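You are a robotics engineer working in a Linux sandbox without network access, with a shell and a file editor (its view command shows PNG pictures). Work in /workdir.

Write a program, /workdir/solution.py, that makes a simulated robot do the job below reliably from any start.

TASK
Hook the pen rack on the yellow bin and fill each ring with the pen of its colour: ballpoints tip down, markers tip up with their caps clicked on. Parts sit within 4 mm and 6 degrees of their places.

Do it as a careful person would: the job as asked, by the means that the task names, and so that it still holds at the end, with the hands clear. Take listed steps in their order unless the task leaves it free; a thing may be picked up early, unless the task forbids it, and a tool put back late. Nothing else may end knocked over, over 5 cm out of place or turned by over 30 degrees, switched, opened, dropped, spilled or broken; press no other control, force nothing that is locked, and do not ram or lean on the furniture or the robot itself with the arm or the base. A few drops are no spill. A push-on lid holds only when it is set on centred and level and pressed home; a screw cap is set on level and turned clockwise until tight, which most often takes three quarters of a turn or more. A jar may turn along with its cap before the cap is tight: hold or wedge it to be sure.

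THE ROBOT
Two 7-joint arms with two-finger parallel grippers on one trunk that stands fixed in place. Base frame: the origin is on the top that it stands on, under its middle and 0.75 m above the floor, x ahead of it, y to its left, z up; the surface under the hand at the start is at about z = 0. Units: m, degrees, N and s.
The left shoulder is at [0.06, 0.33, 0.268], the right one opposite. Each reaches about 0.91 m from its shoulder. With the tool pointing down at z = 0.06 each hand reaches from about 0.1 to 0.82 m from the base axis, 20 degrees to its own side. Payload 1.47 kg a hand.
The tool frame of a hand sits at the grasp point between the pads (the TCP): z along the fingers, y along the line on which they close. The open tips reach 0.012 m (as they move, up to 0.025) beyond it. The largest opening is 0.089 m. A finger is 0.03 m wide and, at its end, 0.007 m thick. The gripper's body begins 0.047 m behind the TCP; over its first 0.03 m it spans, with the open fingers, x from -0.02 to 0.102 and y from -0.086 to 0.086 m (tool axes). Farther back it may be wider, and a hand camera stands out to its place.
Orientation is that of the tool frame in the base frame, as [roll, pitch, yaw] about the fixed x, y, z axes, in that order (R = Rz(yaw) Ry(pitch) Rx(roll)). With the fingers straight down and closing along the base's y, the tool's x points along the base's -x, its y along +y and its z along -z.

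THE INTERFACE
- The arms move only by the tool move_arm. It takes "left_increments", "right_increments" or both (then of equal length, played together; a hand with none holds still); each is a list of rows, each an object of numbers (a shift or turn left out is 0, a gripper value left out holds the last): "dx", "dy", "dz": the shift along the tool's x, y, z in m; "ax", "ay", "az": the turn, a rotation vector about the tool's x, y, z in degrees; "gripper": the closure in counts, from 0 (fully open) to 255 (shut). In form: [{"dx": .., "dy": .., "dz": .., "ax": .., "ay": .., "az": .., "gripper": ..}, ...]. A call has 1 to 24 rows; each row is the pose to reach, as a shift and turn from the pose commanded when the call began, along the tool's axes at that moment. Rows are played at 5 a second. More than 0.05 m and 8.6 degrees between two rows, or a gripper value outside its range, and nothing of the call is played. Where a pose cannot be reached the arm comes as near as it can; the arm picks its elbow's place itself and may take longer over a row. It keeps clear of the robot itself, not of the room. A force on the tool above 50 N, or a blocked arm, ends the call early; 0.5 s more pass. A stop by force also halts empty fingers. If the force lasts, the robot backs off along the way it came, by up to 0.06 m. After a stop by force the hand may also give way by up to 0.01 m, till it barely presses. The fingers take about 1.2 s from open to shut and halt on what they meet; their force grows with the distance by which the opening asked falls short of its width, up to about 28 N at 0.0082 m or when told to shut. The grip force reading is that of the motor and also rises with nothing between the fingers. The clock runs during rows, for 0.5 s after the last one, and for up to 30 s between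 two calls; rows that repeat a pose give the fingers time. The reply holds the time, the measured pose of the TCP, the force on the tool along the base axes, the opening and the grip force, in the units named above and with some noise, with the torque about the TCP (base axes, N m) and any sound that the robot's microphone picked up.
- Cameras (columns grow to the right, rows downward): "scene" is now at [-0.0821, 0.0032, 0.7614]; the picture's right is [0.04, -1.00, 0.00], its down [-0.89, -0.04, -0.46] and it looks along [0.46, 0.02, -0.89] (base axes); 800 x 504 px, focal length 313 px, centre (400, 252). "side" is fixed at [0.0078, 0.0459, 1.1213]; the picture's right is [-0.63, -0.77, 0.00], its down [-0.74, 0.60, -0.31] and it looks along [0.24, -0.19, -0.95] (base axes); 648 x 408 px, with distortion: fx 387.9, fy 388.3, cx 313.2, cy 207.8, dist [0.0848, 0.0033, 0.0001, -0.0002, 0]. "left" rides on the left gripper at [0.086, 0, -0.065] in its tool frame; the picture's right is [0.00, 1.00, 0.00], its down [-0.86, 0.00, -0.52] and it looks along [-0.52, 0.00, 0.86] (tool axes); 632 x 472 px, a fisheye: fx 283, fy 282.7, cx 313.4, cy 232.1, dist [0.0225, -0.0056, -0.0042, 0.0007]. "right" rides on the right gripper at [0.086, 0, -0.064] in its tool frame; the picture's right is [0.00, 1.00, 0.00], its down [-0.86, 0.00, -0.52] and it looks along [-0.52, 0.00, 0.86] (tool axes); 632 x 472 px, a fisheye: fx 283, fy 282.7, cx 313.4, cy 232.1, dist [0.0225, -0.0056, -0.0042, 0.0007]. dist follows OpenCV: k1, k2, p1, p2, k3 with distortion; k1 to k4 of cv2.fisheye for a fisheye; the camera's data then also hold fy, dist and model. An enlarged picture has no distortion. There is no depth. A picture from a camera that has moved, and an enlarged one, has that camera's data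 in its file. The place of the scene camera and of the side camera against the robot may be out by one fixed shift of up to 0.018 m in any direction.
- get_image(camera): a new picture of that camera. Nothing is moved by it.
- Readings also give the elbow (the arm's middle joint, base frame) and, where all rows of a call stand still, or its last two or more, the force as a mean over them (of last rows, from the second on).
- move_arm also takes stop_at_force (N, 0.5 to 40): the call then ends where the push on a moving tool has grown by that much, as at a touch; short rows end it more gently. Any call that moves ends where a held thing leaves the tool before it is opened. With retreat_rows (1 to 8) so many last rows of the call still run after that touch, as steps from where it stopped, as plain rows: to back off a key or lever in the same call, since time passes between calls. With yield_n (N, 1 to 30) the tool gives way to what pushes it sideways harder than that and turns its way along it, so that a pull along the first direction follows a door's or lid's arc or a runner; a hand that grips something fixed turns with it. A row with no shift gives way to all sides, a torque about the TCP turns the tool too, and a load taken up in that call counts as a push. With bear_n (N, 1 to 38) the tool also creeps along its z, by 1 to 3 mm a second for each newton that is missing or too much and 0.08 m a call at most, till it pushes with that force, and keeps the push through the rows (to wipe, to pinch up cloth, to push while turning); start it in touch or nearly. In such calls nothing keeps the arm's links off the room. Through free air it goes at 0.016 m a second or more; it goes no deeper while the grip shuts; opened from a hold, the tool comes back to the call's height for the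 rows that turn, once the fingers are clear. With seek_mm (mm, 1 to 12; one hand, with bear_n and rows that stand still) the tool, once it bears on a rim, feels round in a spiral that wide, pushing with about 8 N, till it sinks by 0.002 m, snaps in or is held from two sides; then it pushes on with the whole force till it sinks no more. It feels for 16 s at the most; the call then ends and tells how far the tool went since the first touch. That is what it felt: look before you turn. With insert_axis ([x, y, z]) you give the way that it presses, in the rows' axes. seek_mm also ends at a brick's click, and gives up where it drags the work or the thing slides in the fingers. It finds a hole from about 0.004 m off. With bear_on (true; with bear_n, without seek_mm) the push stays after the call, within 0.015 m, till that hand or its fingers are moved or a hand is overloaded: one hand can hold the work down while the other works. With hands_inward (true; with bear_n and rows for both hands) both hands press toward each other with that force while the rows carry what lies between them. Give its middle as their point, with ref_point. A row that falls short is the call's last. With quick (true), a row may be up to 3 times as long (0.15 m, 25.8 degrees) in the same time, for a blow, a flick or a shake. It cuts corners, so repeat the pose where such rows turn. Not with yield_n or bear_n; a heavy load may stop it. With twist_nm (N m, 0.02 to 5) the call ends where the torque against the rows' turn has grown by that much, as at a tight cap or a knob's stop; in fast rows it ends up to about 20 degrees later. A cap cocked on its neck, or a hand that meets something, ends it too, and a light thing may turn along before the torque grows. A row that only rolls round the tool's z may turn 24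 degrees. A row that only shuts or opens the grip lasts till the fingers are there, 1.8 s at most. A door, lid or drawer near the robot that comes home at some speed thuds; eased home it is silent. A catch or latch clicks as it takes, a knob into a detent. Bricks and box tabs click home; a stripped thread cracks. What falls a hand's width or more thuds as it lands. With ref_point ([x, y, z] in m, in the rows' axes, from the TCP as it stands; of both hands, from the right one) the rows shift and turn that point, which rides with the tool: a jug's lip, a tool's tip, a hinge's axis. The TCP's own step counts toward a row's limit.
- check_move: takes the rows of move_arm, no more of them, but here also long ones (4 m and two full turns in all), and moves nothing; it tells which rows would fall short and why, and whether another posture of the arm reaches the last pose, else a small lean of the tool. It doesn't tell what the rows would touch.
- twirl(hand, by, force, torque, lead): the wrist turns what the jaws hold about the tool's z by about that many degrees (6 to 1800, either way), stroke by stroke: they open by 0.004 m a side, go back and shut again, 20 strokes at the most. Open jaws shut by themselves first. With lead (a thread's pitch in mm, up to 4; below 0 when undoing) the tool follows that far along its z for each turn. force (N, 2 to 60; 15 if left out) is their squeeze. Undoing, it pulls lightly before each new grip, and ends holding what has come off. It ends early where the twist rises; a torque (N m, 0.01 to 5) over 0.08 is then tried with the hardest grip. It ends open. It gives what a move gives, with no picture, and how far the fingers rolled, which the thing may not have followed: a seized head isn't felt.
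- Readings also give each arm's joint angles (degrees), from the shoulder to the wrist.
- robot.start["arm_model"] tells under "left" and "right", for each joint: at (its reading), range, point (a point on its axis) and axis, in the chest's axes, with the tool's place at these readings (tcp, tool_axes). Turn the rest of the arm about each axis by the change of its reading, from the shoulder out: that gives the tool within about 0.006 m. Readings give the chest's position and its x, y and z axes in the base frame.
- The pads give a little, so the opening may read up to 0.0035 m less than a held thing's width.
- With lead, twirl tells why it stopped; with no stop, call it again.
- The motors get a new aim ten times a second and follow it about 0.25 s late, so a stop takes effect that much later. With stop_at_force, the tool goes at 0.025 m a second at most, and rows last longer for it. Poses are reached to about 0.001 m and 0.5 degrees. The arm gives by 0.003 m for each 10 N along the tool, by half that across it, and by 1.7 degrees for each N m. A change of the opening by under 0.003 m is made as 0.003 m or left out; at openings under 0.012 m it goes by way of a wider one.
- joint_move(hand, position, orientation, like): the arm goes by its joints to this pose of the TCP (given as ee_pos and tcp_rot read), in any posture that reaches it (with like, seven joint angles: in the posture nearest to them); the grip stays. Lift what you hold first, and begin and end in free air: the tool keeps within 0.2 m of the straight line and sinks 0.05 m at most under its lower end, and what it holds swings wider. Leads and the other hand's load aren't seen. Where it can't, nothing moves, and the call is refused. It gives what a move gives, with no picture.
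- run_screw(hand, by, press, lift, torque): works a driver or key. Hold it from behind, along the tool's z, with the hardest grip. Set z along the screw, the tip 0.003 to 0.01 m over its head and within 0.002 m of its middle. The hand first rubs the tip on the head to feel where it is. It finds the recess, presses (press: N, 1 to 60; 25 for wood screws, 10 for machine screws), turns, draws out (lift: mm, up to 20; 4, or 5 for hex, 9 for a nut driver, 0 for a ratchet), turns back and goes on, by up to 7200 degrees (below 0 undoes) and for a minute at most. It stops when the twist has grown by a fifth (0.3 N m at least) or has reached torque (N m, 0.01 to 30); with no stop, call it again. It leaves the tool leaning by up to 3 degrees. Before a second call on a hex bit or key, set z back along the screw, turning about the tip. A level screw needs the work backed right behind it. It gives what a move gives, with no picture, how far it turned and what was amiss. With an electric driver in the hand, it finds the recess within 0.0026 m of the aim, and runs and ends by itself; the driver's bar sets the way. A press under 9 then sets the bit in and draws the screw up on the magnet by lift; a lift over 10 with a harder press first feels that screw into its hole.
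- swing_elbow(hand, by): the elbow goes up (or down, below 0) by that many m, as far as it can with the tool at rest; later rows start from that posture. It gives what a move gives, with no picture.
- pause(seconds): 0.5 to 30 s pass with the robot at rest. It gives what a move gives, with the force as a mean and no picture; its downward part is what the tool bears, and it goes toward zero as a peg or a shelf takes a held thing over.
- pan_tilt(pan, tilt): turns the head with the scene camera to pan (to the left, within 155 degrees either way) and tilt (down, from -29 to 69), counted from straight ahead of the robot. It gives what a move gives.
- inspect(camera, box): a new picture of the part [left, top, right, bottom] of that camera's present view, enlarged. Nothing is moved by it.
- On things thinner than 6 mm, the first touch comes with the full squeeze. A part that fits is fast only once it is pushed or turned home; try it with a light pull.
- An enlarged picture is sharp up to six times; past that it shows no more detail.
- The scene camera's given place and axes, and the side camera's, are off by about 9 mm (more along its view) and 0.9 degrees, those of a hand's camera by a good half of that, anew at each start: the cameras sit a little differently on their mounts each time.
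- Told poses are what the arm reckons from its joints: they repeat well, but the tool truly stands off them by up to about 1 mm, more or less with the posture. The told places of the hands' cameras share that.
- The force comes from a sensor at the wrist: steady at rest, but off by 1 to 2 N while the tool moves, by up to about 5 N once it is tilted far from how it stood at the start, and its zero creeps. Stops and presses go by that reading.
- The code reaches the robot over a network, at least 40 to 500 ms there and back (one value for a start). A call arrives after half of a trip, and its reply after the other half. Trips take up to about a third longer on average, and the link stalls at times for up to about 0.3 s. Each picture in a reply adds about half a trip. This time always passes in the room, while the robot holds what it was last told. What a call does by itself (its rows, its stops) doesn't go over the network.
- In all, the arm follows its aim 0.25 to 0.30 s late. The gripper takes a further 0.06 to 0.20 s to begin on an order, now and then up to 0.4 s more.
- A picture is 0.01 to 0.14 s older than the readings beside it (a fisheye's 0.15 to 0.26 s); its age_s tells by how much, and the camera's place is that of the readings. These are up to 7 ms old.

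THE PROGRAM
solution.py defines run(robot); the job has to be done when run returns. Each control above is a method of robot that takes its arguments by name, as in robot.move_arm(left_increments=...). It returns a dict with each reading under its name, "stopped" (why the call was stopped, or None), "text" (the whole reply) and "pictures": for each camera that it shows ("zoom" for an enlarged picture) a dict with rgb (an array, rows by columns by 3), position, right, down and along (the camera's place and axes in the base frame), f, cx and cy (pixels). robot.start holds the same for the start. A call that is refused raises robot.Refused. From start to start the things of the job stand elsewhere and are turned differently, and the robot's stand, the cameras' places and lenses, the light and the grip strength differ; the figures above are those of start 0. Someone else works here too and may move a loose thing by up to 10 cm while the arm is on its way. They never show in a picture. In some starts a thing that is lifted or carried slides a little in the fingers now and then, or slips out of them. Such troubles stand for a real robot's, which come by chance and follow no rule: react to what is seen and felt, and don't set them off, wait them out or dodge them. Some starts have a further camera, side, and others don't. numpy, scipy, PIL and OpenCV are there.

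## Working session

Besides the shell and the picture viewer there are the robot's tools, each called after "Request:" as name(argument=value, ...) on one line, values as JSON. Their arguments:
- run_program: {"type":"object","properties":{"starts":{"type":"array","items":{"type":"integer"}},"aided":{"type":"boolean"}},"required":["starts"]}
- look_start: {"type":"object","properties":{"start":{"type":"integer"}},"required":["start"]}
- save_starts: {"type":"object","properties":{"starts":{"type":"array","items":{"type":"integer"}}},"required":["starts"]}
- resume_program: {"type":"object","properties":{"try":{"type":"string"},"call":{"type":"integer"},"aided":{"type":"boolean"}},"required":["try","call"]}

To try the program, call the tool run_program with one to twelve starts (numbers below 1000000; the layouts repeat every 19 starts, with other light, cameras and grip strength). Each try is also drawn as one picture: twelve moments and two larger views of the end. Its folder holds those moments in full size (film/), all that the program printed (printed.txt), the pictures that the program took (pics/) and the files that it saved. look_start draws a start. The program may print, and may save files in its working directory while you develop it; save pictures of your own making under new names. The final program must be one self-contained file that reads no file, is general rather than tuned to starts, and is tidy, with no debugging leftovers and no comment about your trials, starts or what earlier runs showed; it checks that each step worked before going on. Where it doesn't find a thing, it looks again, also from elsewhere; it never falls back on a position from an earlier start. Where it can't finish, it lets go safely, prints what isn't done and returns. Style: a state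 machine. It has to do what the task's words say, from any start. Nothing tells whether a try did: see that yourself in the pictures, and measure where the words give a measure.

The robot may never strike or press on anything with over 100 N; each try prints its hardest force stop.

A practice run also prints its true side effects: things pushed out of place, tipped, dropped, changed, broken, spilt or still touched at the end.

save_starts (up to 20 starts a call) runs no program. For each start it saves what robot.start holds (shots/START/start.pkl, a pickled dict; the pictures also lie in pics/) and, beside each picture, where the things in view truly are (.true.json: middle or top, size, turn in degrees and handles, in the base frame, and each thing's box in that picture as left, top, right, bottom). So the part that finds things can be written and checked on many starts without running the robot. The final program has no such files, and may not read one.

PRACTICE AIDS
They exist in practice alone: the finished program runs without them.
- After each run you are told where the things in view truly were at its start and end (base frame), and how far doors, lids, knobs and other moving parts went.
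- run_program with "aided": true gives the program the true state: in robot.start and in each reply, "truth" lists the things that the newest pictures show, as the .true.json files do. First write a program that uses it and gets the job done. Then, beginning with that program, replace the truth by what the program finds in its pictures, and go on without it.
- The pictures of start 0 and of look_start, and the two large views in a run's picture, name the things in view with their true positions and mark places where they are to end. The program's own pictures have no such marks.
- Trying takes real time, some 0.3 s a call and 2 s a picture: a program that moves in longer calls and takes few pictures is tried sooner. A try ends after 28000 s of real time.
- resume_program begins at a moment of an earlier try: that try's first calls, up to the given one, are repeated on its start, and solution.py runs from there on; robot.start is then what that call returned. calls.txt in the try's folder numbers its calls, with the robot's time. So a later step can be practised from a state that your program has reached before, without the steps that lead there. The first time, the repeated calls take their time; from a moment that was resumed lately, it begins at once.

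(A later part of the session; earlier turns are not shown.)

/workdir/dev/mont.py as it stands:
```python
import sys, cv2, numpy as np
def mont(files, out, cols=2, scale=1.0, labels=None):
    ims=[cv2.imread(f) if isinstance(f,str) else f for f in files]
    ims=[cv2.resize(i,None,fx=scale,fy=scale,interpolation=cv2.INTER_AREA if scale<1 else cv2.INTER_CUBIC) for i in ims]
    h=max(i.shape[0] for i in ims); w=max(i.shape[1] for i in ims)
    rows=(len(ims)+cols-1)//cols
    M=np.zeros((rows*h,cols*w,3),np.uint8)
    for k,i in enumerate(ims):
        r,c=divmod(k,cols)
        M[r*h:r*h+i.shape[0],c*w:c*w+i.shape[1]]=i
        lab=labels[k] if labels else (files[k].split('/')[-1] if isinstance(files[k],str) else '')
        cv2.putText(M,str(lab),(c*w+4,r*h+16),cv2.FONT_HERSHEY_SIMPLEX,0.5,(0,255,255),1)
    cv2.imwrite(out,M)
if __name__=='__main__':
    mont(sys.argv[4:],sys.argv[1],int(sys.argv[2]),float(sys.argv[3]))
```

View /workdir/dev/m1.png

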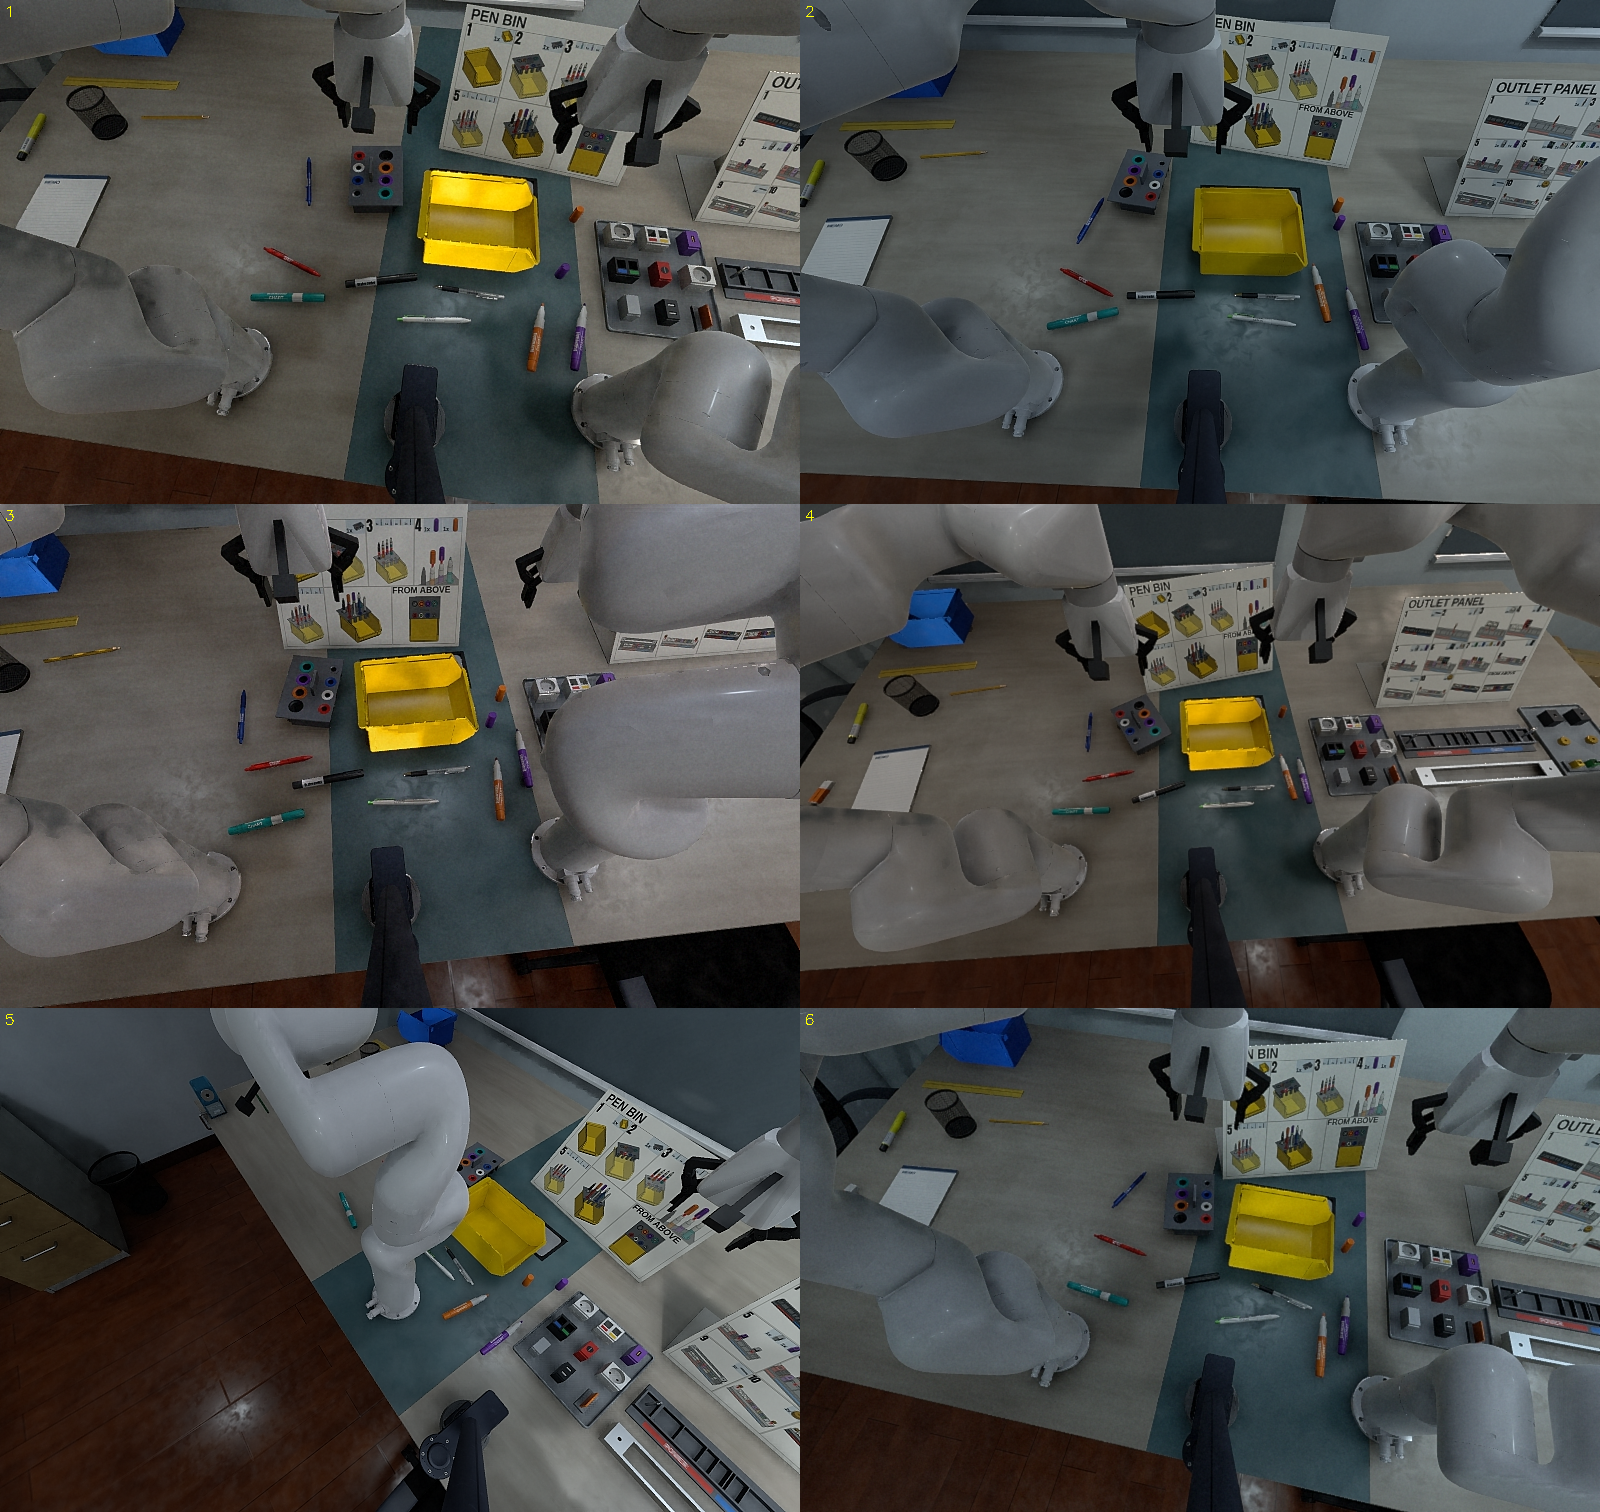

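View /workdir/dev/m2.png

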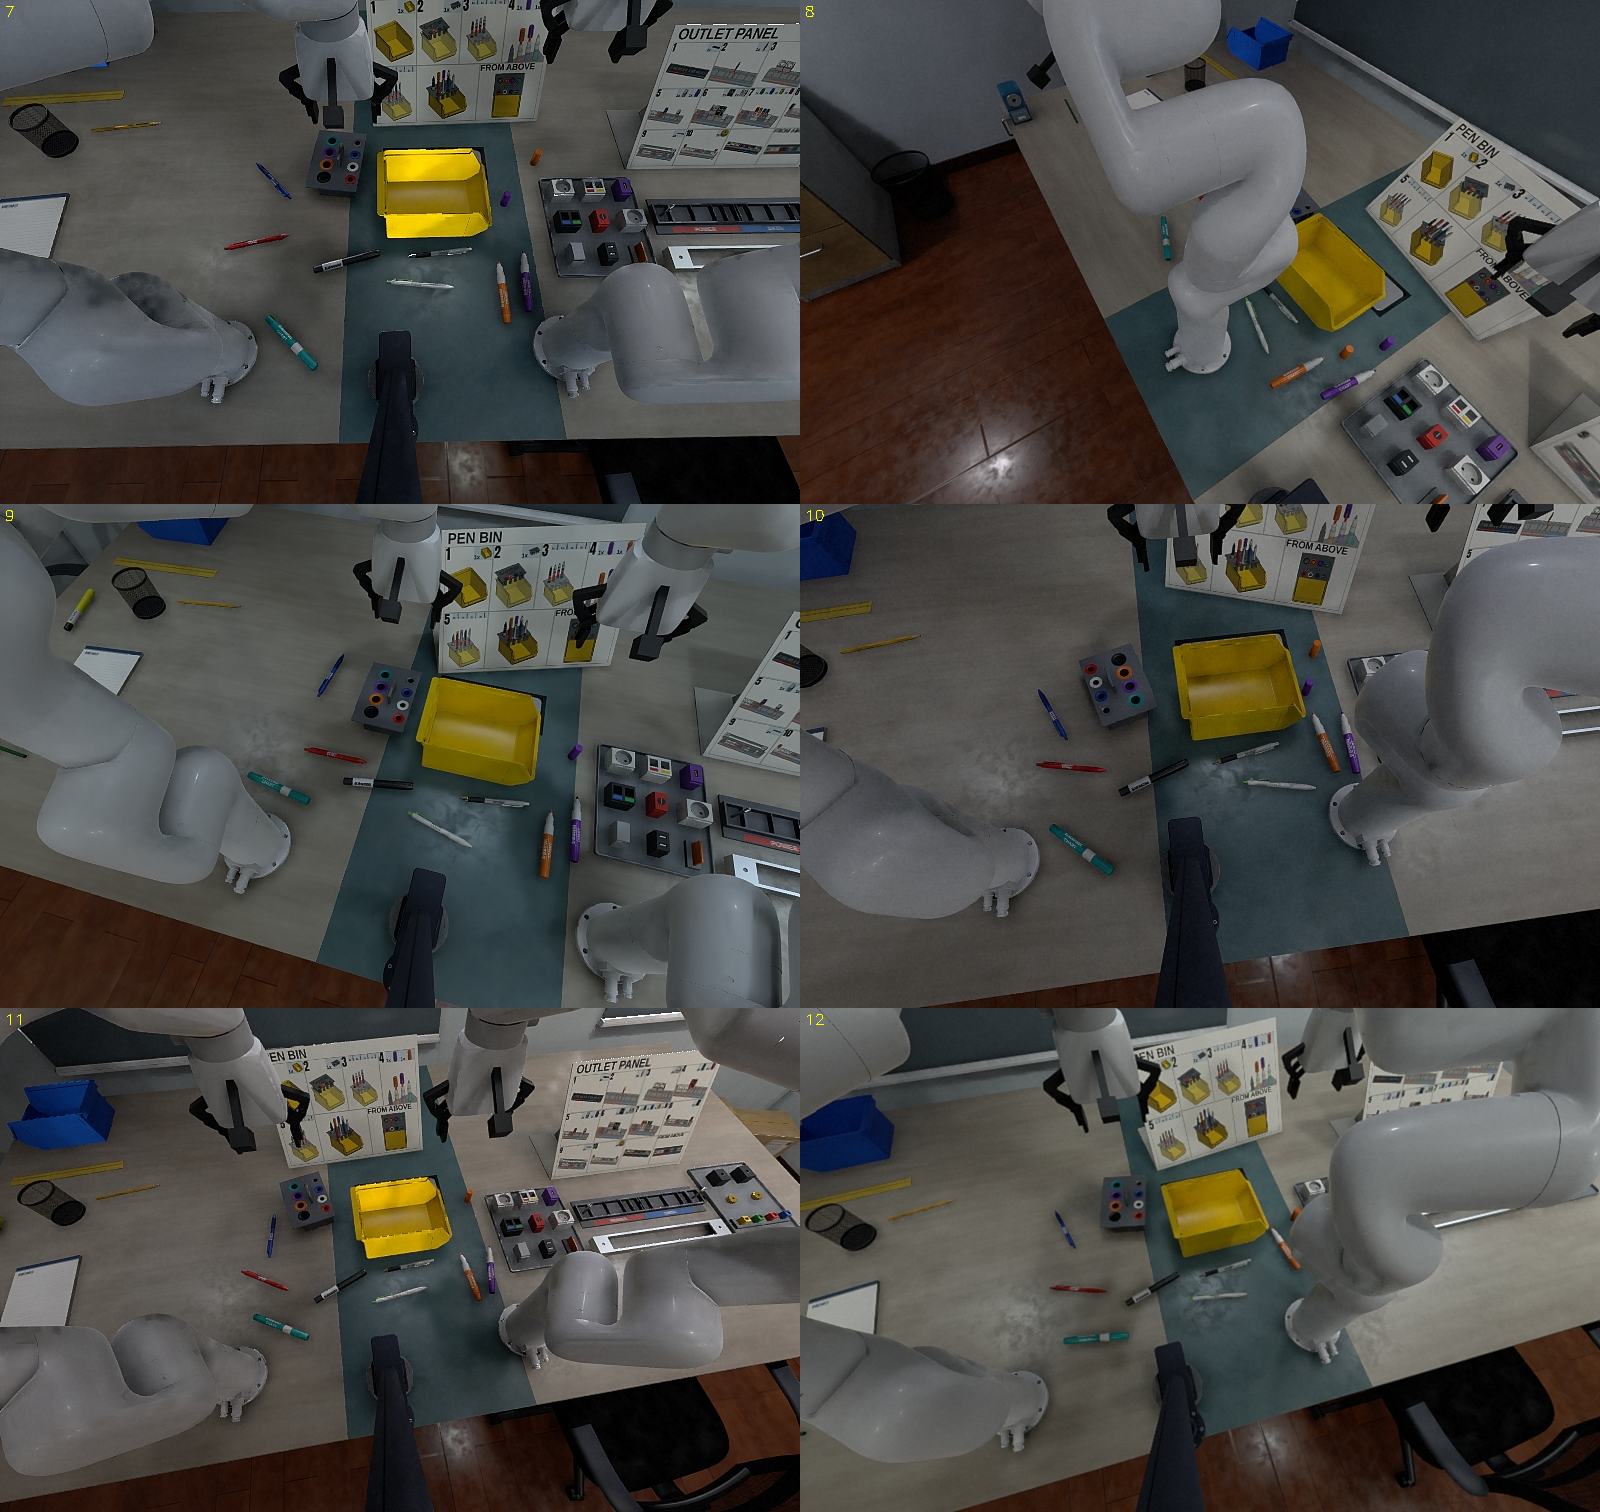

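View /workdir/dev/m3.png

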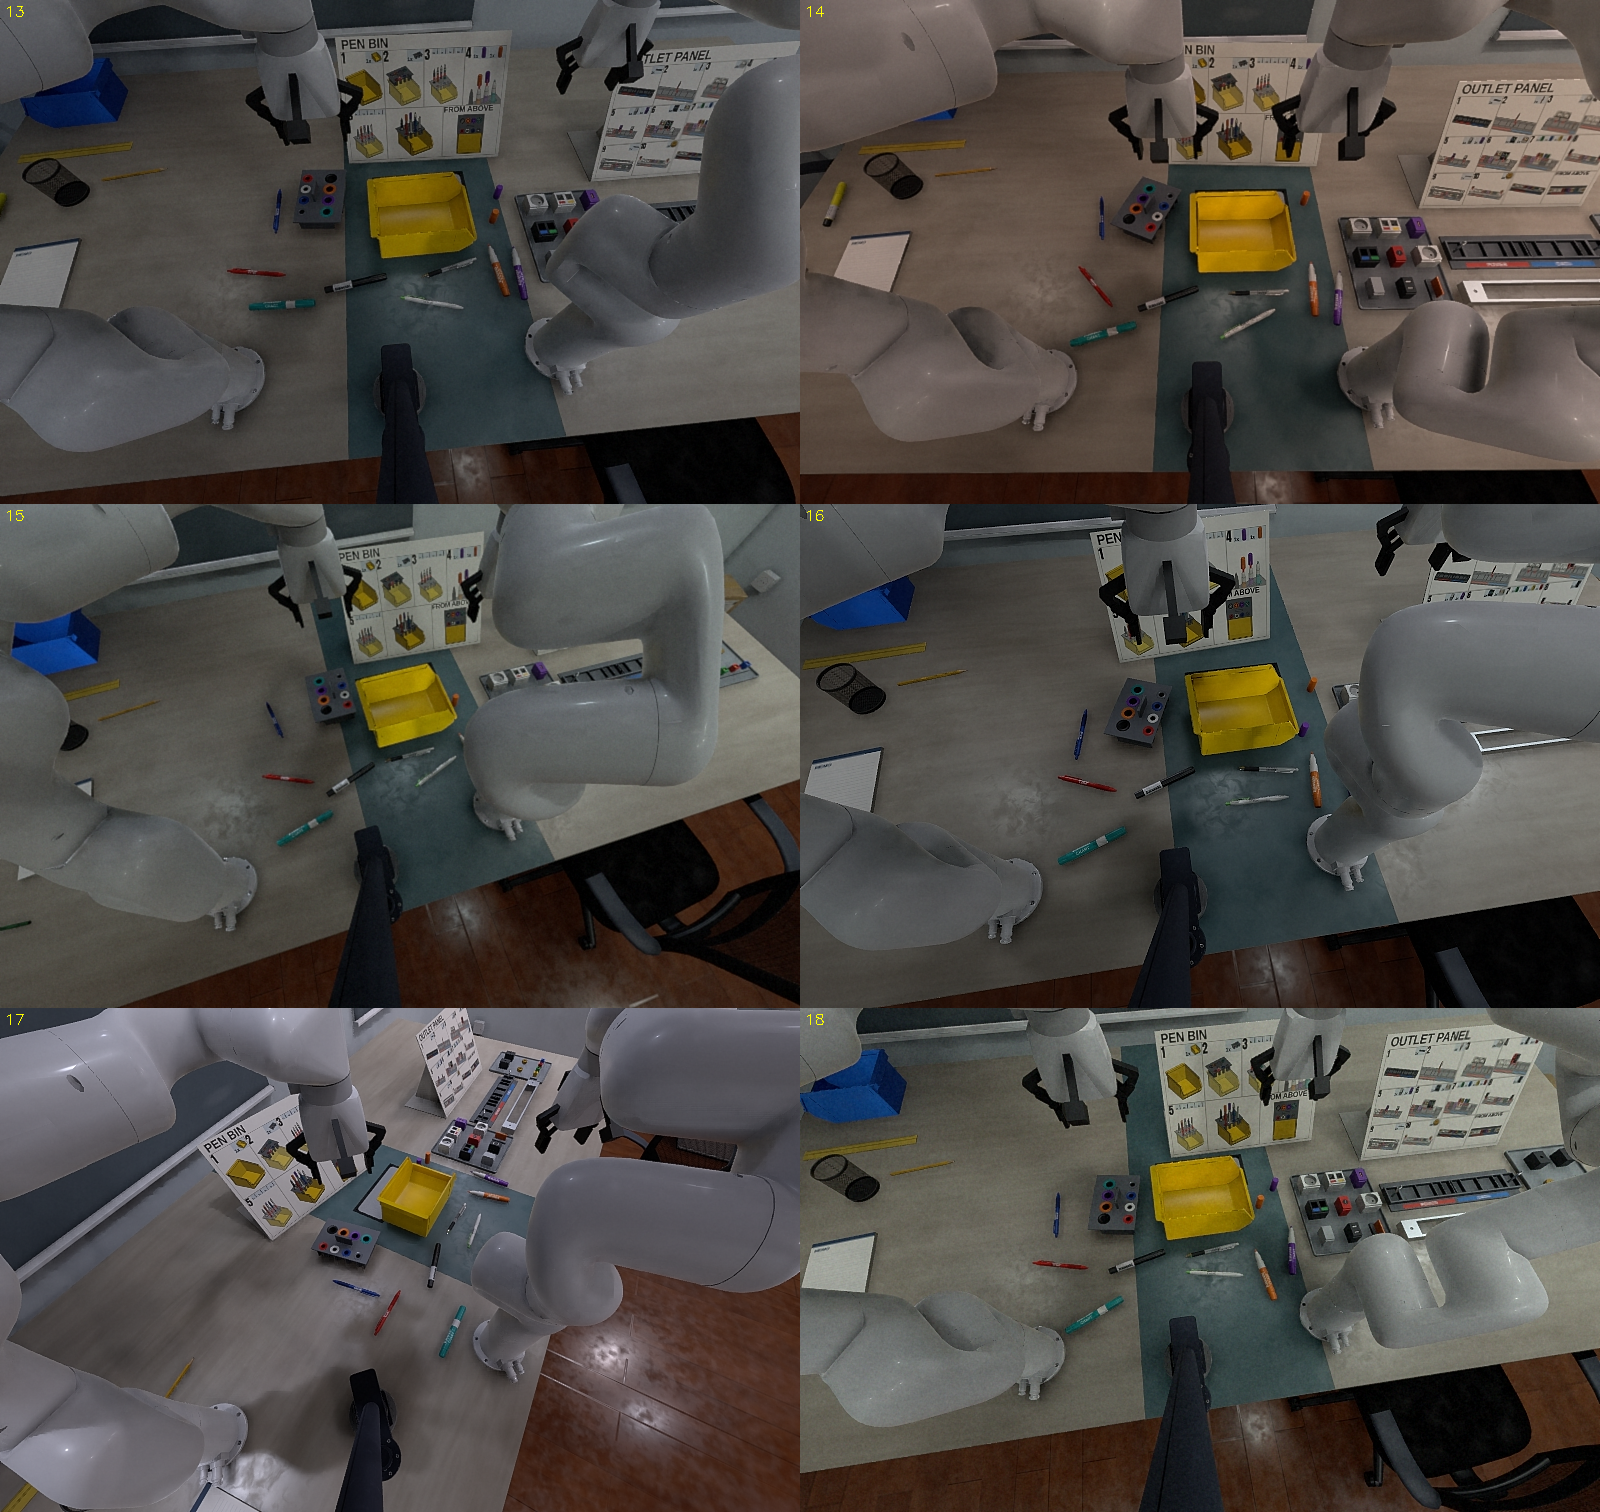

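```bash
cd /workdir; python3 - <<'E'
import json,glob,pickle
for i in range(19):
    s=pickle.load(open(f'shots/{i}/start.pkl','rb'))
    print('==',i,s['left_ee_pos'],s['right_ee_pos'],s['head pan, tilt'],round(s['pictures']['scene']['f']))
    seen={}
    for f in glob.glob(f'shots/{i}/pics/*.true.json'):
        for t in json.load(open(f))['things']:
            seen[(t['name'],tuple(t.get('centre',[0,0])))]=t
    print('  '+'; '.join(f"{k[0].replace('ballpoint pen','bp').replace(' marker','')} {k[1][0]:.2f},{k[1][1]:.2f}"+(f" y{t.get('yaw',999):.0f}" if 'rack' in k[0] else '') for k,t in sorted(seen.items()) if any(w in k[0] for w in('pen','marker','bin'))))
    if i==1: print([t for t in seen.values() if 'yaw' not in t])
E
```

```text
== 0 [0.4628, -0.0029, 0.3574] [0.3885, -0.4056, 0.3083] [2.3, 62.5] 313
  bp 0.14,-0.14; bp 0.21,-0.13; bp 0.24,0.26; bp 0.42,0.26; chart 0.11,0.20; chart 0.15,-0.25; chart 0.22,-0.33; marker cap 0.38,-0.29; marker cap 0.40,-0.36; pen rack 0.45,0.11 y84; permanent 0.18,0.04
== 1 [0.3773, 0.106, 0.3127] [0.3385, -0.1972, 0.3429] [7.1, 61.6] 403
  bp 0.19,-0.02; bp 0.25,-0.07; bp 0.27,0.28; bp 0.49,0.30; chart 0.18,-0.21; chart 0.19,-0.29; chart 0.19,0.27; clear pen button 0.25,-0.14; marker cap 0.20,0.22; marker cap 0.26,0.04; marker cap 0.31,-0.26; marker cap 0.46,-0.30; parts bin 0.38,-0.09; pen rack 0.49,0.14 y98; permanent 0.25,0.10
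[{'name': 'clear pen button', 'centre': [0.249, -0.145, 0.005], 'moves': 'slides', 'axis': [0.04, 1.0, 0.0], 'now': -0.0, 'shut_open': [0.0, 0.005], 'box': [126, 63, 136, 70]}]
== 2 [0.3181, 0.039, 0.3813] [0.297, -0.6526, 0.2765] [2.1, 59.3] 392
  bp 0.20,-0.12; bp 0.26,-0.12; bp 0.27,0.26; bp 0.44,0.28; chart 0.19,0.26; chart 0.22,-0.31; chart 0.27,-0.24; marker cap 0.44,-0.30; marker cap 0.49,-0.30; pen rack 0.54,0.17 y-99; permanent 0.25,0.10
== 3 [0.3816, 0.0864, 0.3597] [0.4257, -0.3218, 0.2778] [-5.4, 62.1] 414
  bp 0.19,-0.05; bp 0.24,-0.11; bp 0.30,0.20; bp 0.43,0.29; chart 0.17,0.23; chart 0.20,-0.23; chart 0.26,-0.30; marker cap 0.35,-0.25; marker cap 0.41,-0.28; pen rack 0.45,0.13 y-102; permanent 0.25,0.11
== 4 [0.3655, 0.1407, 0.3325] [0.3472, -0.1805, 0.365] [-3.9, 60.2] 307
  bp 0.20,-0.08; bp 0.24,-0.13; bp 0.30,0.23; bp 0.46,0.31; chart 0.20,0.30; chart 0.26,-0.28; chart 0.27,-0.24; clear pen button 0.24,-0.20; marker cap 0.20,0.25; marker cap 0.26,0.05; marker cap 0.47,-0.27; marker cap 0.49,-0.19; parts bin 0.38,-0.09; pen rack 0.45,0.15 y117; permanent 0.24,0.10
== 5 [0.0683, 0.7305, 0.2798] [0.4625, 0.0152, 0.345] [54.3, 61.0] 309
  bp 0.21,0.34; bp 0.25,0.31; bp 0.28,0.69; bp 0.44,0.70; chart 0.11,0.65; chart 0.19,0.20; chart 0.21,0.09; marker cap 0.10,0.60; marker cap 0.36,0.15; marker cap 0.42,0.10; pen rack 0.52,0.54 y-84; permanent 0.25,0.50
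== 6 [0.3808, 0.0923, 0.3555] [0.4103, -0.2835, 0.3343] [11.5, 63.5] 360
  bp 0.19,-0.05; bp 0.25,-0.11; bp 0.30,0.27; bp 0.47,0.30; chart 0.16,-0.20; chart 0.17,0.29; chart 0.22,-0.25; marker cap 0.41,-0.25; marker cap 0.49,-0.28; parts bin 0.38,-0.09; pen rack 0.44,0.14 y-80; permanent 0.24,0.10
== 7 [0.3845, 0.0758, 0.2942] [0.4203, -0.2841, 0.3741] [-1.9, 64.0] 385
  bp 0.19,-0.06; bp 0.26,-0.09; bp 0.30,0.30; bp 0.47,0.29; blue pen button 0.41,0.24; chart 0.08,0.21; chart 0.18,-0.22; chart 0.20,-0.27; marker cap 0.26,0.05; marker cap 0.39,-0.25; marker cap 0.51,-0.34; parts bin 0.38,-0.09; pen rack 0.49,0.13 y-97; permanent 0.25,0.10; white pen button 0.20,0.01
== 8 [0.0678, 0.7308, 0.3607] [0.3892, 0.0449, 0.3601] [59.6, 54.1] 361
  bp 0.19,0.30; bp 0.27,0.34; bp 0.28,0.67; bp 0.40,0.67; chart 0.13,0.64; chart 0.20,0.17; chart 0.28,0.10; marker cap 0.31,0.15; marker cap 0.40,0.12; pen rack 0.45,0.54 y-97; permanent 0.24,0.51
== 9 [0.442, 0.1373, 0.2791] [0.4233, -0.1868, 0.3135] [15.4, 62.4] 399
  bp 0.18,-0.01; bp 0.26,-0.09; bp 0.28,0.24; bp 0.49,0.33; blue pen button 0.42,0.34; chart 0.18,0.34; chart 0.21,-0.20; chart 0.25,-0.26; marker cap 0.25,0.09; marker cap 0.41,-0.24; marker cap 0.50,0.03; parts bin 0.38,-0.04; pen rack 0.43,0.18 y-91; permanent 0.24,0.14
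== 10 [0.3899, -0.0395, 0.3334] [0.4174, -0.4698, 0.3281] [-7.3, 67.0] 406
  bp 0.14,-0.19; bp 0.21,-0.13; bp 0.23,0.20; bp 0.36,0.25; chart 0.07,0.19; chart 0.21,-0.34; chart 0.22,-0.29; marker cap 0.34,-0.29; marker cap 0.43,-0.32; parts bin 0.33,-0.14; pen rack 0.38,0.10 y106; permanent 0.18,0.05
== 11 [0.3649, 0.1434, 0.3632] [0.3375, -0.197, 0.3628] [-9.4, 63.2] 316
  bp 0.19,-0.06; bp 0.27,-0.08; bp 0.28,0.27; bp 0.42,0.27; chart 0.16,0.24; chart 0.21,-0.23; chart 0.23,-0.29; clear pen button 0.27,-0.15; marker cap 0.26,0.04; marker cap 0.45,-0.29; marker cap 0.51,-0.08; parts bin 0.38,-0.09; pen rack 0.49,0.16 y-77; permanent 0.23,0.09
== 12 [0.3914, -0.0021, 0.3807] [0.4486, -0.4041, 0.3254] [-15.1, 62.6] 334
  bp 0.18,-0.14; bp 0.25,-0.17; bp 0.28,0.18; bp 0.47,0.21; chart 0.15,0.16; chart 0.24,-0.40; chart 0.27,-0.34; marker cap 0.35,-0.40; marker cap 0.50,-0.18; pen rack 0.49,0.03 y-101; permanent 0.24,0.01
== 13 [0.3781, 0.1018, 0.3279] [0.4952, -0.4142, 0.2974] [-5.3, 60.8] 343
  bp 0.18,-0.09; bp 0.26,-0.14; bp 0.29,0.30; bp 0.47,0.28; chart 0.21,0.25; chart 0.24,-0.30; chart 0.25,-0.25; marker cap 0.39,-0.27; marker cap 0.46,-0.30; pen rack 0.48,0.15 y85; permanent 0.24,0.08
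== 14 [0.3863, 0.0627, 0.3197] [0.347, -0.181, 0.3598] [-0.3, 60.1] 354
  bp 0.18,-0.10; bp 0.25,-0.12; bp 0.27,0.25; bp 0.47,0.27; chart 0.15,0.23; chart 0.24,-0.30; chart 0.26,-0.25; clear pen button 0.25,-0.19; marker cap 0.25,0.04; marker cap 0.51,-0.26; marker cap 0.51,-0.15; parts bin 0.38,-0.09; pen rack 0.47,0.15 y-115; permanent 0.23,0.09
== 15 [0.4614, -0.032, 0.3244] [0.3825, -0.3723, 0.3183] [-16.8, 62.8] 310
  bp 0.20,-0.22; bp 0.26,-0.15; bp 0.28,0.16; bp 0.48,0.18; chart 0.14,0.14; chart 0.21,-0.32; chart 0.27,-0.39; marker cap 0.38,-0.34; marker cap 0.50,-0.13; parts bin 0.38,-0.19; pen rack 0.49,0.01 y-89; permanent 0.23,0.01
== 16 [0.3179, -0.0406, 0.3814] [0.433, -0.4565, 0.3643] [-7.2, 62.5] 368
  bp 0.18,-0.19; bp 0.25,-0.22; bp 0.27,0.17; bp 0.41,0.19; chart 0.13,0.17; chart 0.19,-0.40; chart 0.21,-0.33; marker cap 0.33,-0.33; marker cap 0.46,-0.39; parts bin 0.38,-0.19; pen rack 0.43,0.05 y-112; permanent 0.24,0.01
== 17 [0.3862, -0.0665, 0.3482] [0.3574, -0.5317, 0.3281] [-17.7, 58.2] 305
  bp 0.23,-0.10; bp 0.32,-0.03; bp 0.40,-0.42; bp 0.45,-0.38; blue pen button 0.28,-0.08; chart 0.12,-0.23; chart 0.51,-0.52; chart 0.58,-0.56; marker cap 0.36,-0.28; marker cap 0.71,-0.35; marker cap 0.73,-0.39; parts bin 0.54,-0.29; pen rack 0.45,-0.04 y145; permanent 0.31,-0.26; red pen button 0.17,-0.05; white pen button 0.35,-0.38
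== 18 [0.3785, 0.1008, 0.3449] [0.4169, -0.2578, 0.3142] [-8.7, 65.8] 328
  bp 0.20,-0.10; bp 0.26,-0.09; bp 0.27,0.28; bp 0.43,0.30; chart 0.13,0.20; chart 0.18,-0.21; chart 0.23,-0.29; marker cap 0.37,-0.24; marker cap 0.42,-0.29; parts bin 0.38,-0.09; pen bin leaflet 0.67,-0.23; pen rack 0.41,0.14 y-99; permanent 0.25,0.10
```

Request:
look_start(start=1)

```text
time: 0.0
left_ee_pos: [0.3773, 0.106, 0.3127]
left_tcp_rot: [-179.9, 0.1, -179.8]
left_contact_force: [0.0, 0.0, 0.0]
left_moment: [0.0, 0.0, 0.0]
left_gripper_width: 0.0888
left_grip_force: 0.0
left_joint angles: [50.0, -18.2, -12.6, 121.0, -4.0, 76.7, -140.9]
left_elbow: [0.0411, 0.3699, 0.5618]
right_ee_pos: [0.3385, -0.1972, 0.3429]
right_tcp_rot: [180.0, 0.0, -180.0]
right_contact_force: [0.0, 0.0, 0.0]
right_moment: [0.0, 0.0, 0.0]
right_gripper_width: 0.0888
right_grip_force: 0.1
right_joint angles: [62.5, -37.9, -25.4, 127.4, -15.3, 87.7, -137.5]
right_elbow: [0.0139, -0.4669, 0.528]
chest position: [-0.0001, 0.0001, 0.2681]
chest axes: [[1.0, -0.0002, 0.0], [0.0002, 1.0, 0.0], [0.0, 0.0, 1.0]]
head pan, tilt: [7.1, 61.6]
pictures: runs/002_start1/pics/000_scene.png, runs/002_start1/pics/000_right.png, runs/002_start1/pics/000_left.png, runs/002_start1/pics/000_side.png
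```

```bash
cd /workdir; python3 - <<'E'
import json,glob,pickle
seen={}
for i in [1,4,7,17,18]:
    for f in glob.glob(f'shots/{i}/pics/*.true.json'):
        for t in json.load(open(f))['things']:
            t.pop('box',None)
            seen[(i,t['name'],tuple(t.get('centre',[0,0])))]=t
for k,t in seen.items():
    if k[0] in (1,17) or 'leaflet' in k[1]: print(k[0],t)
E
```

```text
1 {'name': 'pen rack', 'centre': [0.487, 0.139, 0.038], 'size': [0.117, 0.166, 0.076], 'yaw': 98.0, 'tilt': 0, 'foot_top_z': [0.0, 0.076]}
1 {'name': 'permanent marker', 'centre': [0.251, 0.098, 0.009], 'size': [0.017, 0.017, 0.136], 'yaw': 14.0, 'tilt': 90, 'foot_top_z': [0.0, 0.018]}
1 {'name': 'chart marker', 'centre': [0.178, -0.211, 0.008], 'size': [0.017, 0.017, 0.136], 'yaw': 169.0, 'tilt': 90, 'foot_top_z': [0.0, 0.017]}
1 {'name': 'chart marker', 'centre': [0.189, -0.29, 0.008], 'size': [0.017, 0.017, 0.136], 'yaw': 167.0, 'tilt': 90, 'foot_top_z': [0.0, 0.017]}
1 {'name': 'chart marker', 'centre': [0.191, 0.273, 0.009], 'size': [0.017, 0.017, 0.136], 'yaw': -83.0, 'tilt': 90, 'foot_top_z': [0.0, 0.018]}
1 {'name': 'ballpoint pen', 'centre': [0.27, 0.278, 0.005], 'size': [0.01, 0.013, 0.13], 'yaw': 161.0, 'tilt': 90, 'foot_top_z': [0.0, 0.01]}
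1 {'name': 'ballpoint pen', 'centre': [0.186, -0.023, 0.005], 'size': [0.01, 0.013, 0.13], 'yaw': -173.0, 'tilt': 90, 'foot_top_z': [0.0, 0.01]}
1 {'name': 'ballpoint pen', 'centre': [0.486, 0.3, 0.005], 'size': [0.01, 0.013, 0.13], 'yaw': -76.0, 'tilt': 90, 'foot_top_z': [0.0, 0.01]}
1 {'name': 'ballpoint pen', 'centre': [0.25, -0.075, 0.005], 'size': [0.01, 0.013, 0.13], 'yaw': -1.0, 'tilt': 90, 'foot_top_z': [0.0, 0.01]}
1 {'name': 'marker cap', 'centre': [0.455, -0.3, 0.021], 'size': [0.018, 0.018, 0.042], 'yaw': -125.0, 'tilt': 0, 'foot_top_z': [0.0, 0.042]}
1 {'name': 'marker cap', 'centre': [0.313, -0.261, 0.021], 'size': [0.018, 0.018, 0.042], 'yaw': -43.0, 'tilt': 0, 'foot_top_z': [0.0, 0.042]}
1 {'name': 'parts bin', 'centre': [0.381, -0.086, 0.055], 'size': [0.238, 0.162, 0.11], 'yaw': -89.0, 'tilt': 0, 'foot_top_z': [0.0, 0.11]}
1 {'name': 'marker cap', 'centre': [0.264, 0.045, 0.01], 'size': [0.018, 0.021, 0.042], 'yaw': 14.0, 'tilt': 90, 'foot_top_z': [0.0, 0.021]}
1 {'name': 'clear pen button', 'centre': [0.249, -0.145, 0.005], 'moves': 'slides', 'axis': [0.04, 1.0, 0.0], 'now': -0.0, 'shut_open': [0.0, 0.005]}
1 {'name': 'jack carrier', 'centre': [0.33, -0.38, 0.023], 'size': [0.045, 0.042, 0.036], 'yaw': -90.0, 'tilt': 0, 'foot_top_z': [0.005, 0.042]}
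1 {'name': 'marker cap', 'centre': [0.198, 0.219, 0.009], 'size': [0.018, 0.018, 0.042], 'yaw': -83.0, 'tilt': 90, 'foot_top_z': [0.0, 0.018]}
17 {'name': 'pen rack', 'centre': [0.449, -0.038, 0.038], 'size': [0.117, 0.166, 0.076], 'yaw': 145.0, 'tilt': 0, 'foot_top_z': [0.0, 0.076]}
17 {'name': 'permanent marker', 'centre': [0.314, -0.256, 0.009], 'size': [0.017, 0.017, 0.136], 'yaw': 60.0, 'tilt': 90, 'foot_top_z': [0.0, 0.018]}
17 {'name': 'chart marker', 'centre': [0.512, -0.519, 0.008], 'size': [0.017, 0.017, 0.136], 'yaw': -124.0, 'tilt': 90, 'foot_top_z': [0.0, 0.017]}
17 {'name': 'chart marker', 'centre': [0.585, -0.558, 0.008], 'size': [0.017, 0.017, 0.136], 'yaw': -137.0, 'tilt': 90, 'foot_top_z': [0.0, 0.017]}
17 {'name': 'chart marker', 'centre': [0.121, -0.232, 0.009], 'size': [0.017, 0.017, 0.136], 'yaw': -45.0, 'tilt': 90, 'foot_top_z': [0.0, 0.018]}
17 {'name': 'ballpoint pen', 'centre': [0.226, -0.097, 0.005], 'size': [0.01, 0.013, 0.13], 'yaw': -134.0, 'tilt': 90, 'foot_top_z': [0.0, 0.01]}
17 {'name': 'ballpoint pen', 'centre': [0.402, -0.422, 0.005], 'size': [0.01, 0.013, 0.13], 'yaw': -129.0, 'tilt': 90, 'foot_top_z': [0.0, 0.01]}
17 {'name': 'ballpoint pen', 'centre': [0.315, -0.025, 0.005], 'size': [0.01, 0.013, 0.13], 'yaw': -36.0, 'tilt': 90, 'foot_top_z': [0.0, 0.01]}
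17 {'name': 'ballpoint pen', 'centre': [0.452, -0.382, 0.005], 'size': [0.01, 0.013, 0.13], 'yaw': 43.0, 'tilt': 90, 'foot_top_z': [0.0, 0.01]}
17 {'name': 'marker cap', 'centre': [0.731, -0.387, 0.021], 'size': [0.018, 0.018, 0.042], 'yaw': 139.0, 'tilt': 0, 'foot_top_z': [0.0, 0.042]}
17 {'name': 'marker cap', 'centre': [0.71, -0.347, 0.021], 'size': [0.018, 0.018, 0.042], 'yaw': 90.0, 'tilt': 0, 'foot_top_z': [0.0, 0.042]}
17 {'name': 'white pen button', 'centre': [0.347, -0.379, 0.005], 'moves': 'slides', 'axis': [0.77, -0.63, 0.0], 'now': -0.0, 'shut_open': [0.0, 0.005]}
17 {'name': 'blue pen button', 'centre': [0.275, -0.082, 0.005], 'moves': 'slides', 'axis': [0.6, 0.8, 0.0], 'now': -0.0, 'shut_open': [0.0, 0.005]}
17 {'name': 'marker cap', 'centre': [0.361, -0.284, 0.01], 'size': [0.018, 0.021, 0.042], 'yaw': 60.0, 'tilt': 90, 'foot_top_z': [0.0, 0.021]}
17 {'name': 'red pen button', 'centre': [0.175, -0.049, 0.005], 'moves': 'slides', 'axis': [0.72, -0.7, 0.0], 'now': -0.0, 'shut_open': [0.0, 0.005]}
17 {'name': 'parts bin', 'centre': [0.542, -0.286, 0.055], 'size': [0.238, 0.162, 0.11], 'yaw': -44.0, 'tilt': 0, 'foot_top_z': [0.0, 0.11]}
18 {'name': 'pen bin leaflet', 'centre': [0.671, -0.231, 0.133], 'size': [0.42, 0.193, 0.265], 'yaw': -89.0, 'tilt': 0, 'foot_top_z': [0.0, 0.265]}
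```

View /workdir/runs/002_start1/pics/000_scene.png

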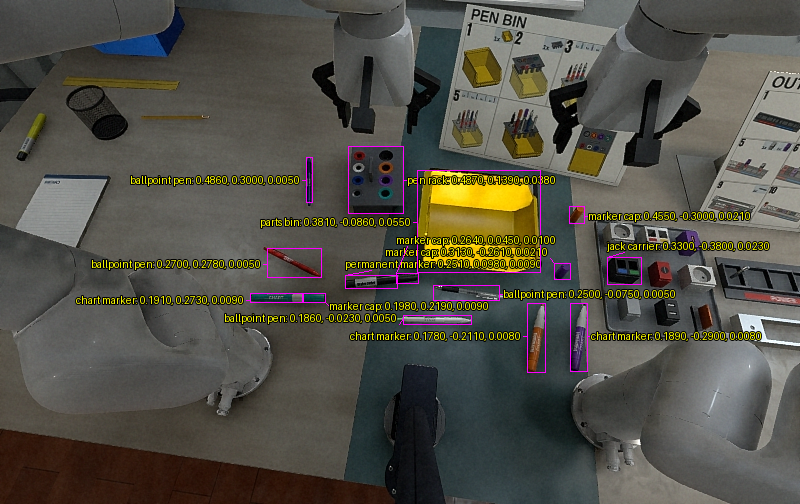

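```bash
cd /workdir; cat > solution.py <<'E'
import numpy as np, cv2
def save(n,p): cv2.imwrite(n+'.png',p['rgb'][:,:,::-1])
def run(robot):
    r=robot.inspect(camera='scene',box=[340,20,520,170]); print(r['text']); print({k:v for k,v in r['pictures']['zoom'].items() if k!='rgb'},r['pictures']['zoom']['rgb'].shape)
    r=robot.inspect(camera='scene',box=[345,55,435,110])
    r=robot.inspect(camera='scene',box=[425,45,515,110])
    r=robot.inspect(camera='scene',box=[345,100,435,160])
    r=robot.inspect(camera='scene',box=[430,100,510,160])
    r=robot.inspect(camera='scene',box=[280,160,480,270])
    r=robot.inspect(camera='left',box=[300,40,500,220]); print({k:v for k,v in r['pictures']['zoom'].items() if k!='rgb'},r['pictures']['zoom']['rgb'].shape)
    r=robot.get_image(camera='left'); print(r['text']); print(r.keys())
    print([m for m in dir(robot) if not m.startswith('_')])
E
```

```text
(no output)
```

Request:
run_program(starts=[18], aided=true)

```text
start 18: the program ran to its end; ended at 1 s after 8 calls; force stops 0; side effects: none; picture: runs/003_start18/film.png
truly, at the start (base frame, m): pen rack middle [0.413, 0.136, 0.038], turned -99.0 degrees; permanent marker middle [0.252, 0.098, 0.009], turned 14.0 degrees; chart marker middle [0.177, -0.209, 0.008], turned -173.0 degrees; chart marker middle [0.233, -0.292, 0.008], turned 167.0 degrees; chart marker middle [0.131, 0.203, 0.009], turned -65.0 degrees; ballpoint pen middle [0.271, 0.278, 0.005], turned 167.0 degrees; ballpoint pen middle [0.196, -0.095, 0.005], turned 169.0 degrees; ballpoint pen middle [0.428, 0.298, 0.005], turned -90.0 degrees; ballpoint pen middle [0.257, -0.088, 0.005], turned 8.0 degrees; marker cap middle [0.374, -0.238, 0.021], turned 73.0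 degrees; marker cap middle [0.424, -0.289, 0.021], turned -11.0 degrees; mains module middle [0.41, -0.38, 0.023], turned -90.0 degrees; jack carrier middle [0.33, -0.38, 0.023], turned -90.0 degrees; parts bin middle [0.381, -0.086, 0.055], turned -89.0 degrees; pen bin leaflet middle [0.671, -0.231, 0.133], turned -89.0 degrees; jack carrier middle [0.41, -0.45, 0.023], turned -90.0 degrees
truly, at the end (base frame, m): pen rack middle [0.413, 0.136, 0.038], turned -99.0 degrees; permanent marker middle [0.252, 0.098, 0.009], turned 14.0 degrees; chart marker middle [0.177, -0.209, 0.008], turned -173.0 degrees; chart marker middle [0.233, -0.292, 0.008], turned 167.0 degrees; chart marker middle [0.131, 0.203, 0.009], turned -65.0 degrees; ballpoint pen middle [0.271, 0.278, 0.005], turned 167.0 degrees; ballpoint pen middle [0.196, -0.095, 0.005], turned 169.0 degrees; ballpoint pen middle [0.428, 0.298, 0.005], turned -90.0 degrees; ballpoint pen middle [0.257, -0.088, 0.005], turned 8.0 degrees; marker cap middle [0.374, -0.238, 0.021], turned 73.0 degrees; marker cap middle [0.424, -0.289, 0.021], turned -11.0 degrees; mains module middle [0.41, -0.38, 0.023], turned -90.0 degrees; jack carrier middle [0.33, -0.38, 0.023], turned -90.0 degrees; parts bin middle [0.381, -0.086, 0.055], turned -89.0 degrees; pen bin leaflet middle [0.671, -0.231, 0.133], turned -89.0 degrees; jack carrier middle [0.41, -0.45, 0.023], turned -90.0 degrees
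3.36 times; it has an f, cx and cy of its own
{'position': array([-0.0884, -0.0109,  0.7571]), 'right': array([-0.1506, -0.9886,  0.    ]), 'down': array([-0.9014,  0.1373, -0.4107]), 'along': array([ 0.406 , -0.0619, -0.9118]), 'f': 1103.9, 'cx': 299.2, 'cy': 779.5, 'age_s': 0.038} (504, 800, 3)
{'position': array([0.2922, 0.1025, 0.4101]), 'right': array([-1.e-03,  1.e+00, -5.e-04]), 'down': array([0.8558, 0.0011, 0.5173]), 'along': array([ 5.173e-01,  1.000e-04, -8.558e-01]), 'f': 632.9, 'cx': 35.2, 'cy': 636.9, 'age_s': 0.2} (632, 632, 3)
taken
dict_keys(['stopped', 'text', 'taken', 'truth', 'pictures'])
['Refused', 'start']
```

```bash
cd /workdir; ls runs/003_start18 runs/003_start18/pics; cat runs/003_start18/calls.txt; python3 dev/mont.py dev/m.png 2 1 runs/003_start18/pics/00[1-6]*zoom*.png
```

```text
runs/003_start18:
calls.txt
film
film.png
pics
printed.txt
solution.py

runs/003_start18/pics:
000_left.json
000_left.png
000_right.json
000_right.png
000_scene.json
000_scene.png
000_side.json
000_side.png
001_zoom.json
001_zoom.png
002_zoom.json
002_zoom.png
003_zoom.json
003_zoom.png
004_zoom.json
004_zoom.png
005_zoom.json
005_zoom.png
006_zoom.json
006_zoom.png
007_zoom.json
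007_zoom.png
008_left.json
008_left.png
1 0.1 s inspect
2 0.2 s inspect
3 0.4 s inspect
4 0.5 s inspect
5 0.7 s inspect
6 0.8 s inspect
7 1.0 s inspect
8 1.1 s get_image
```

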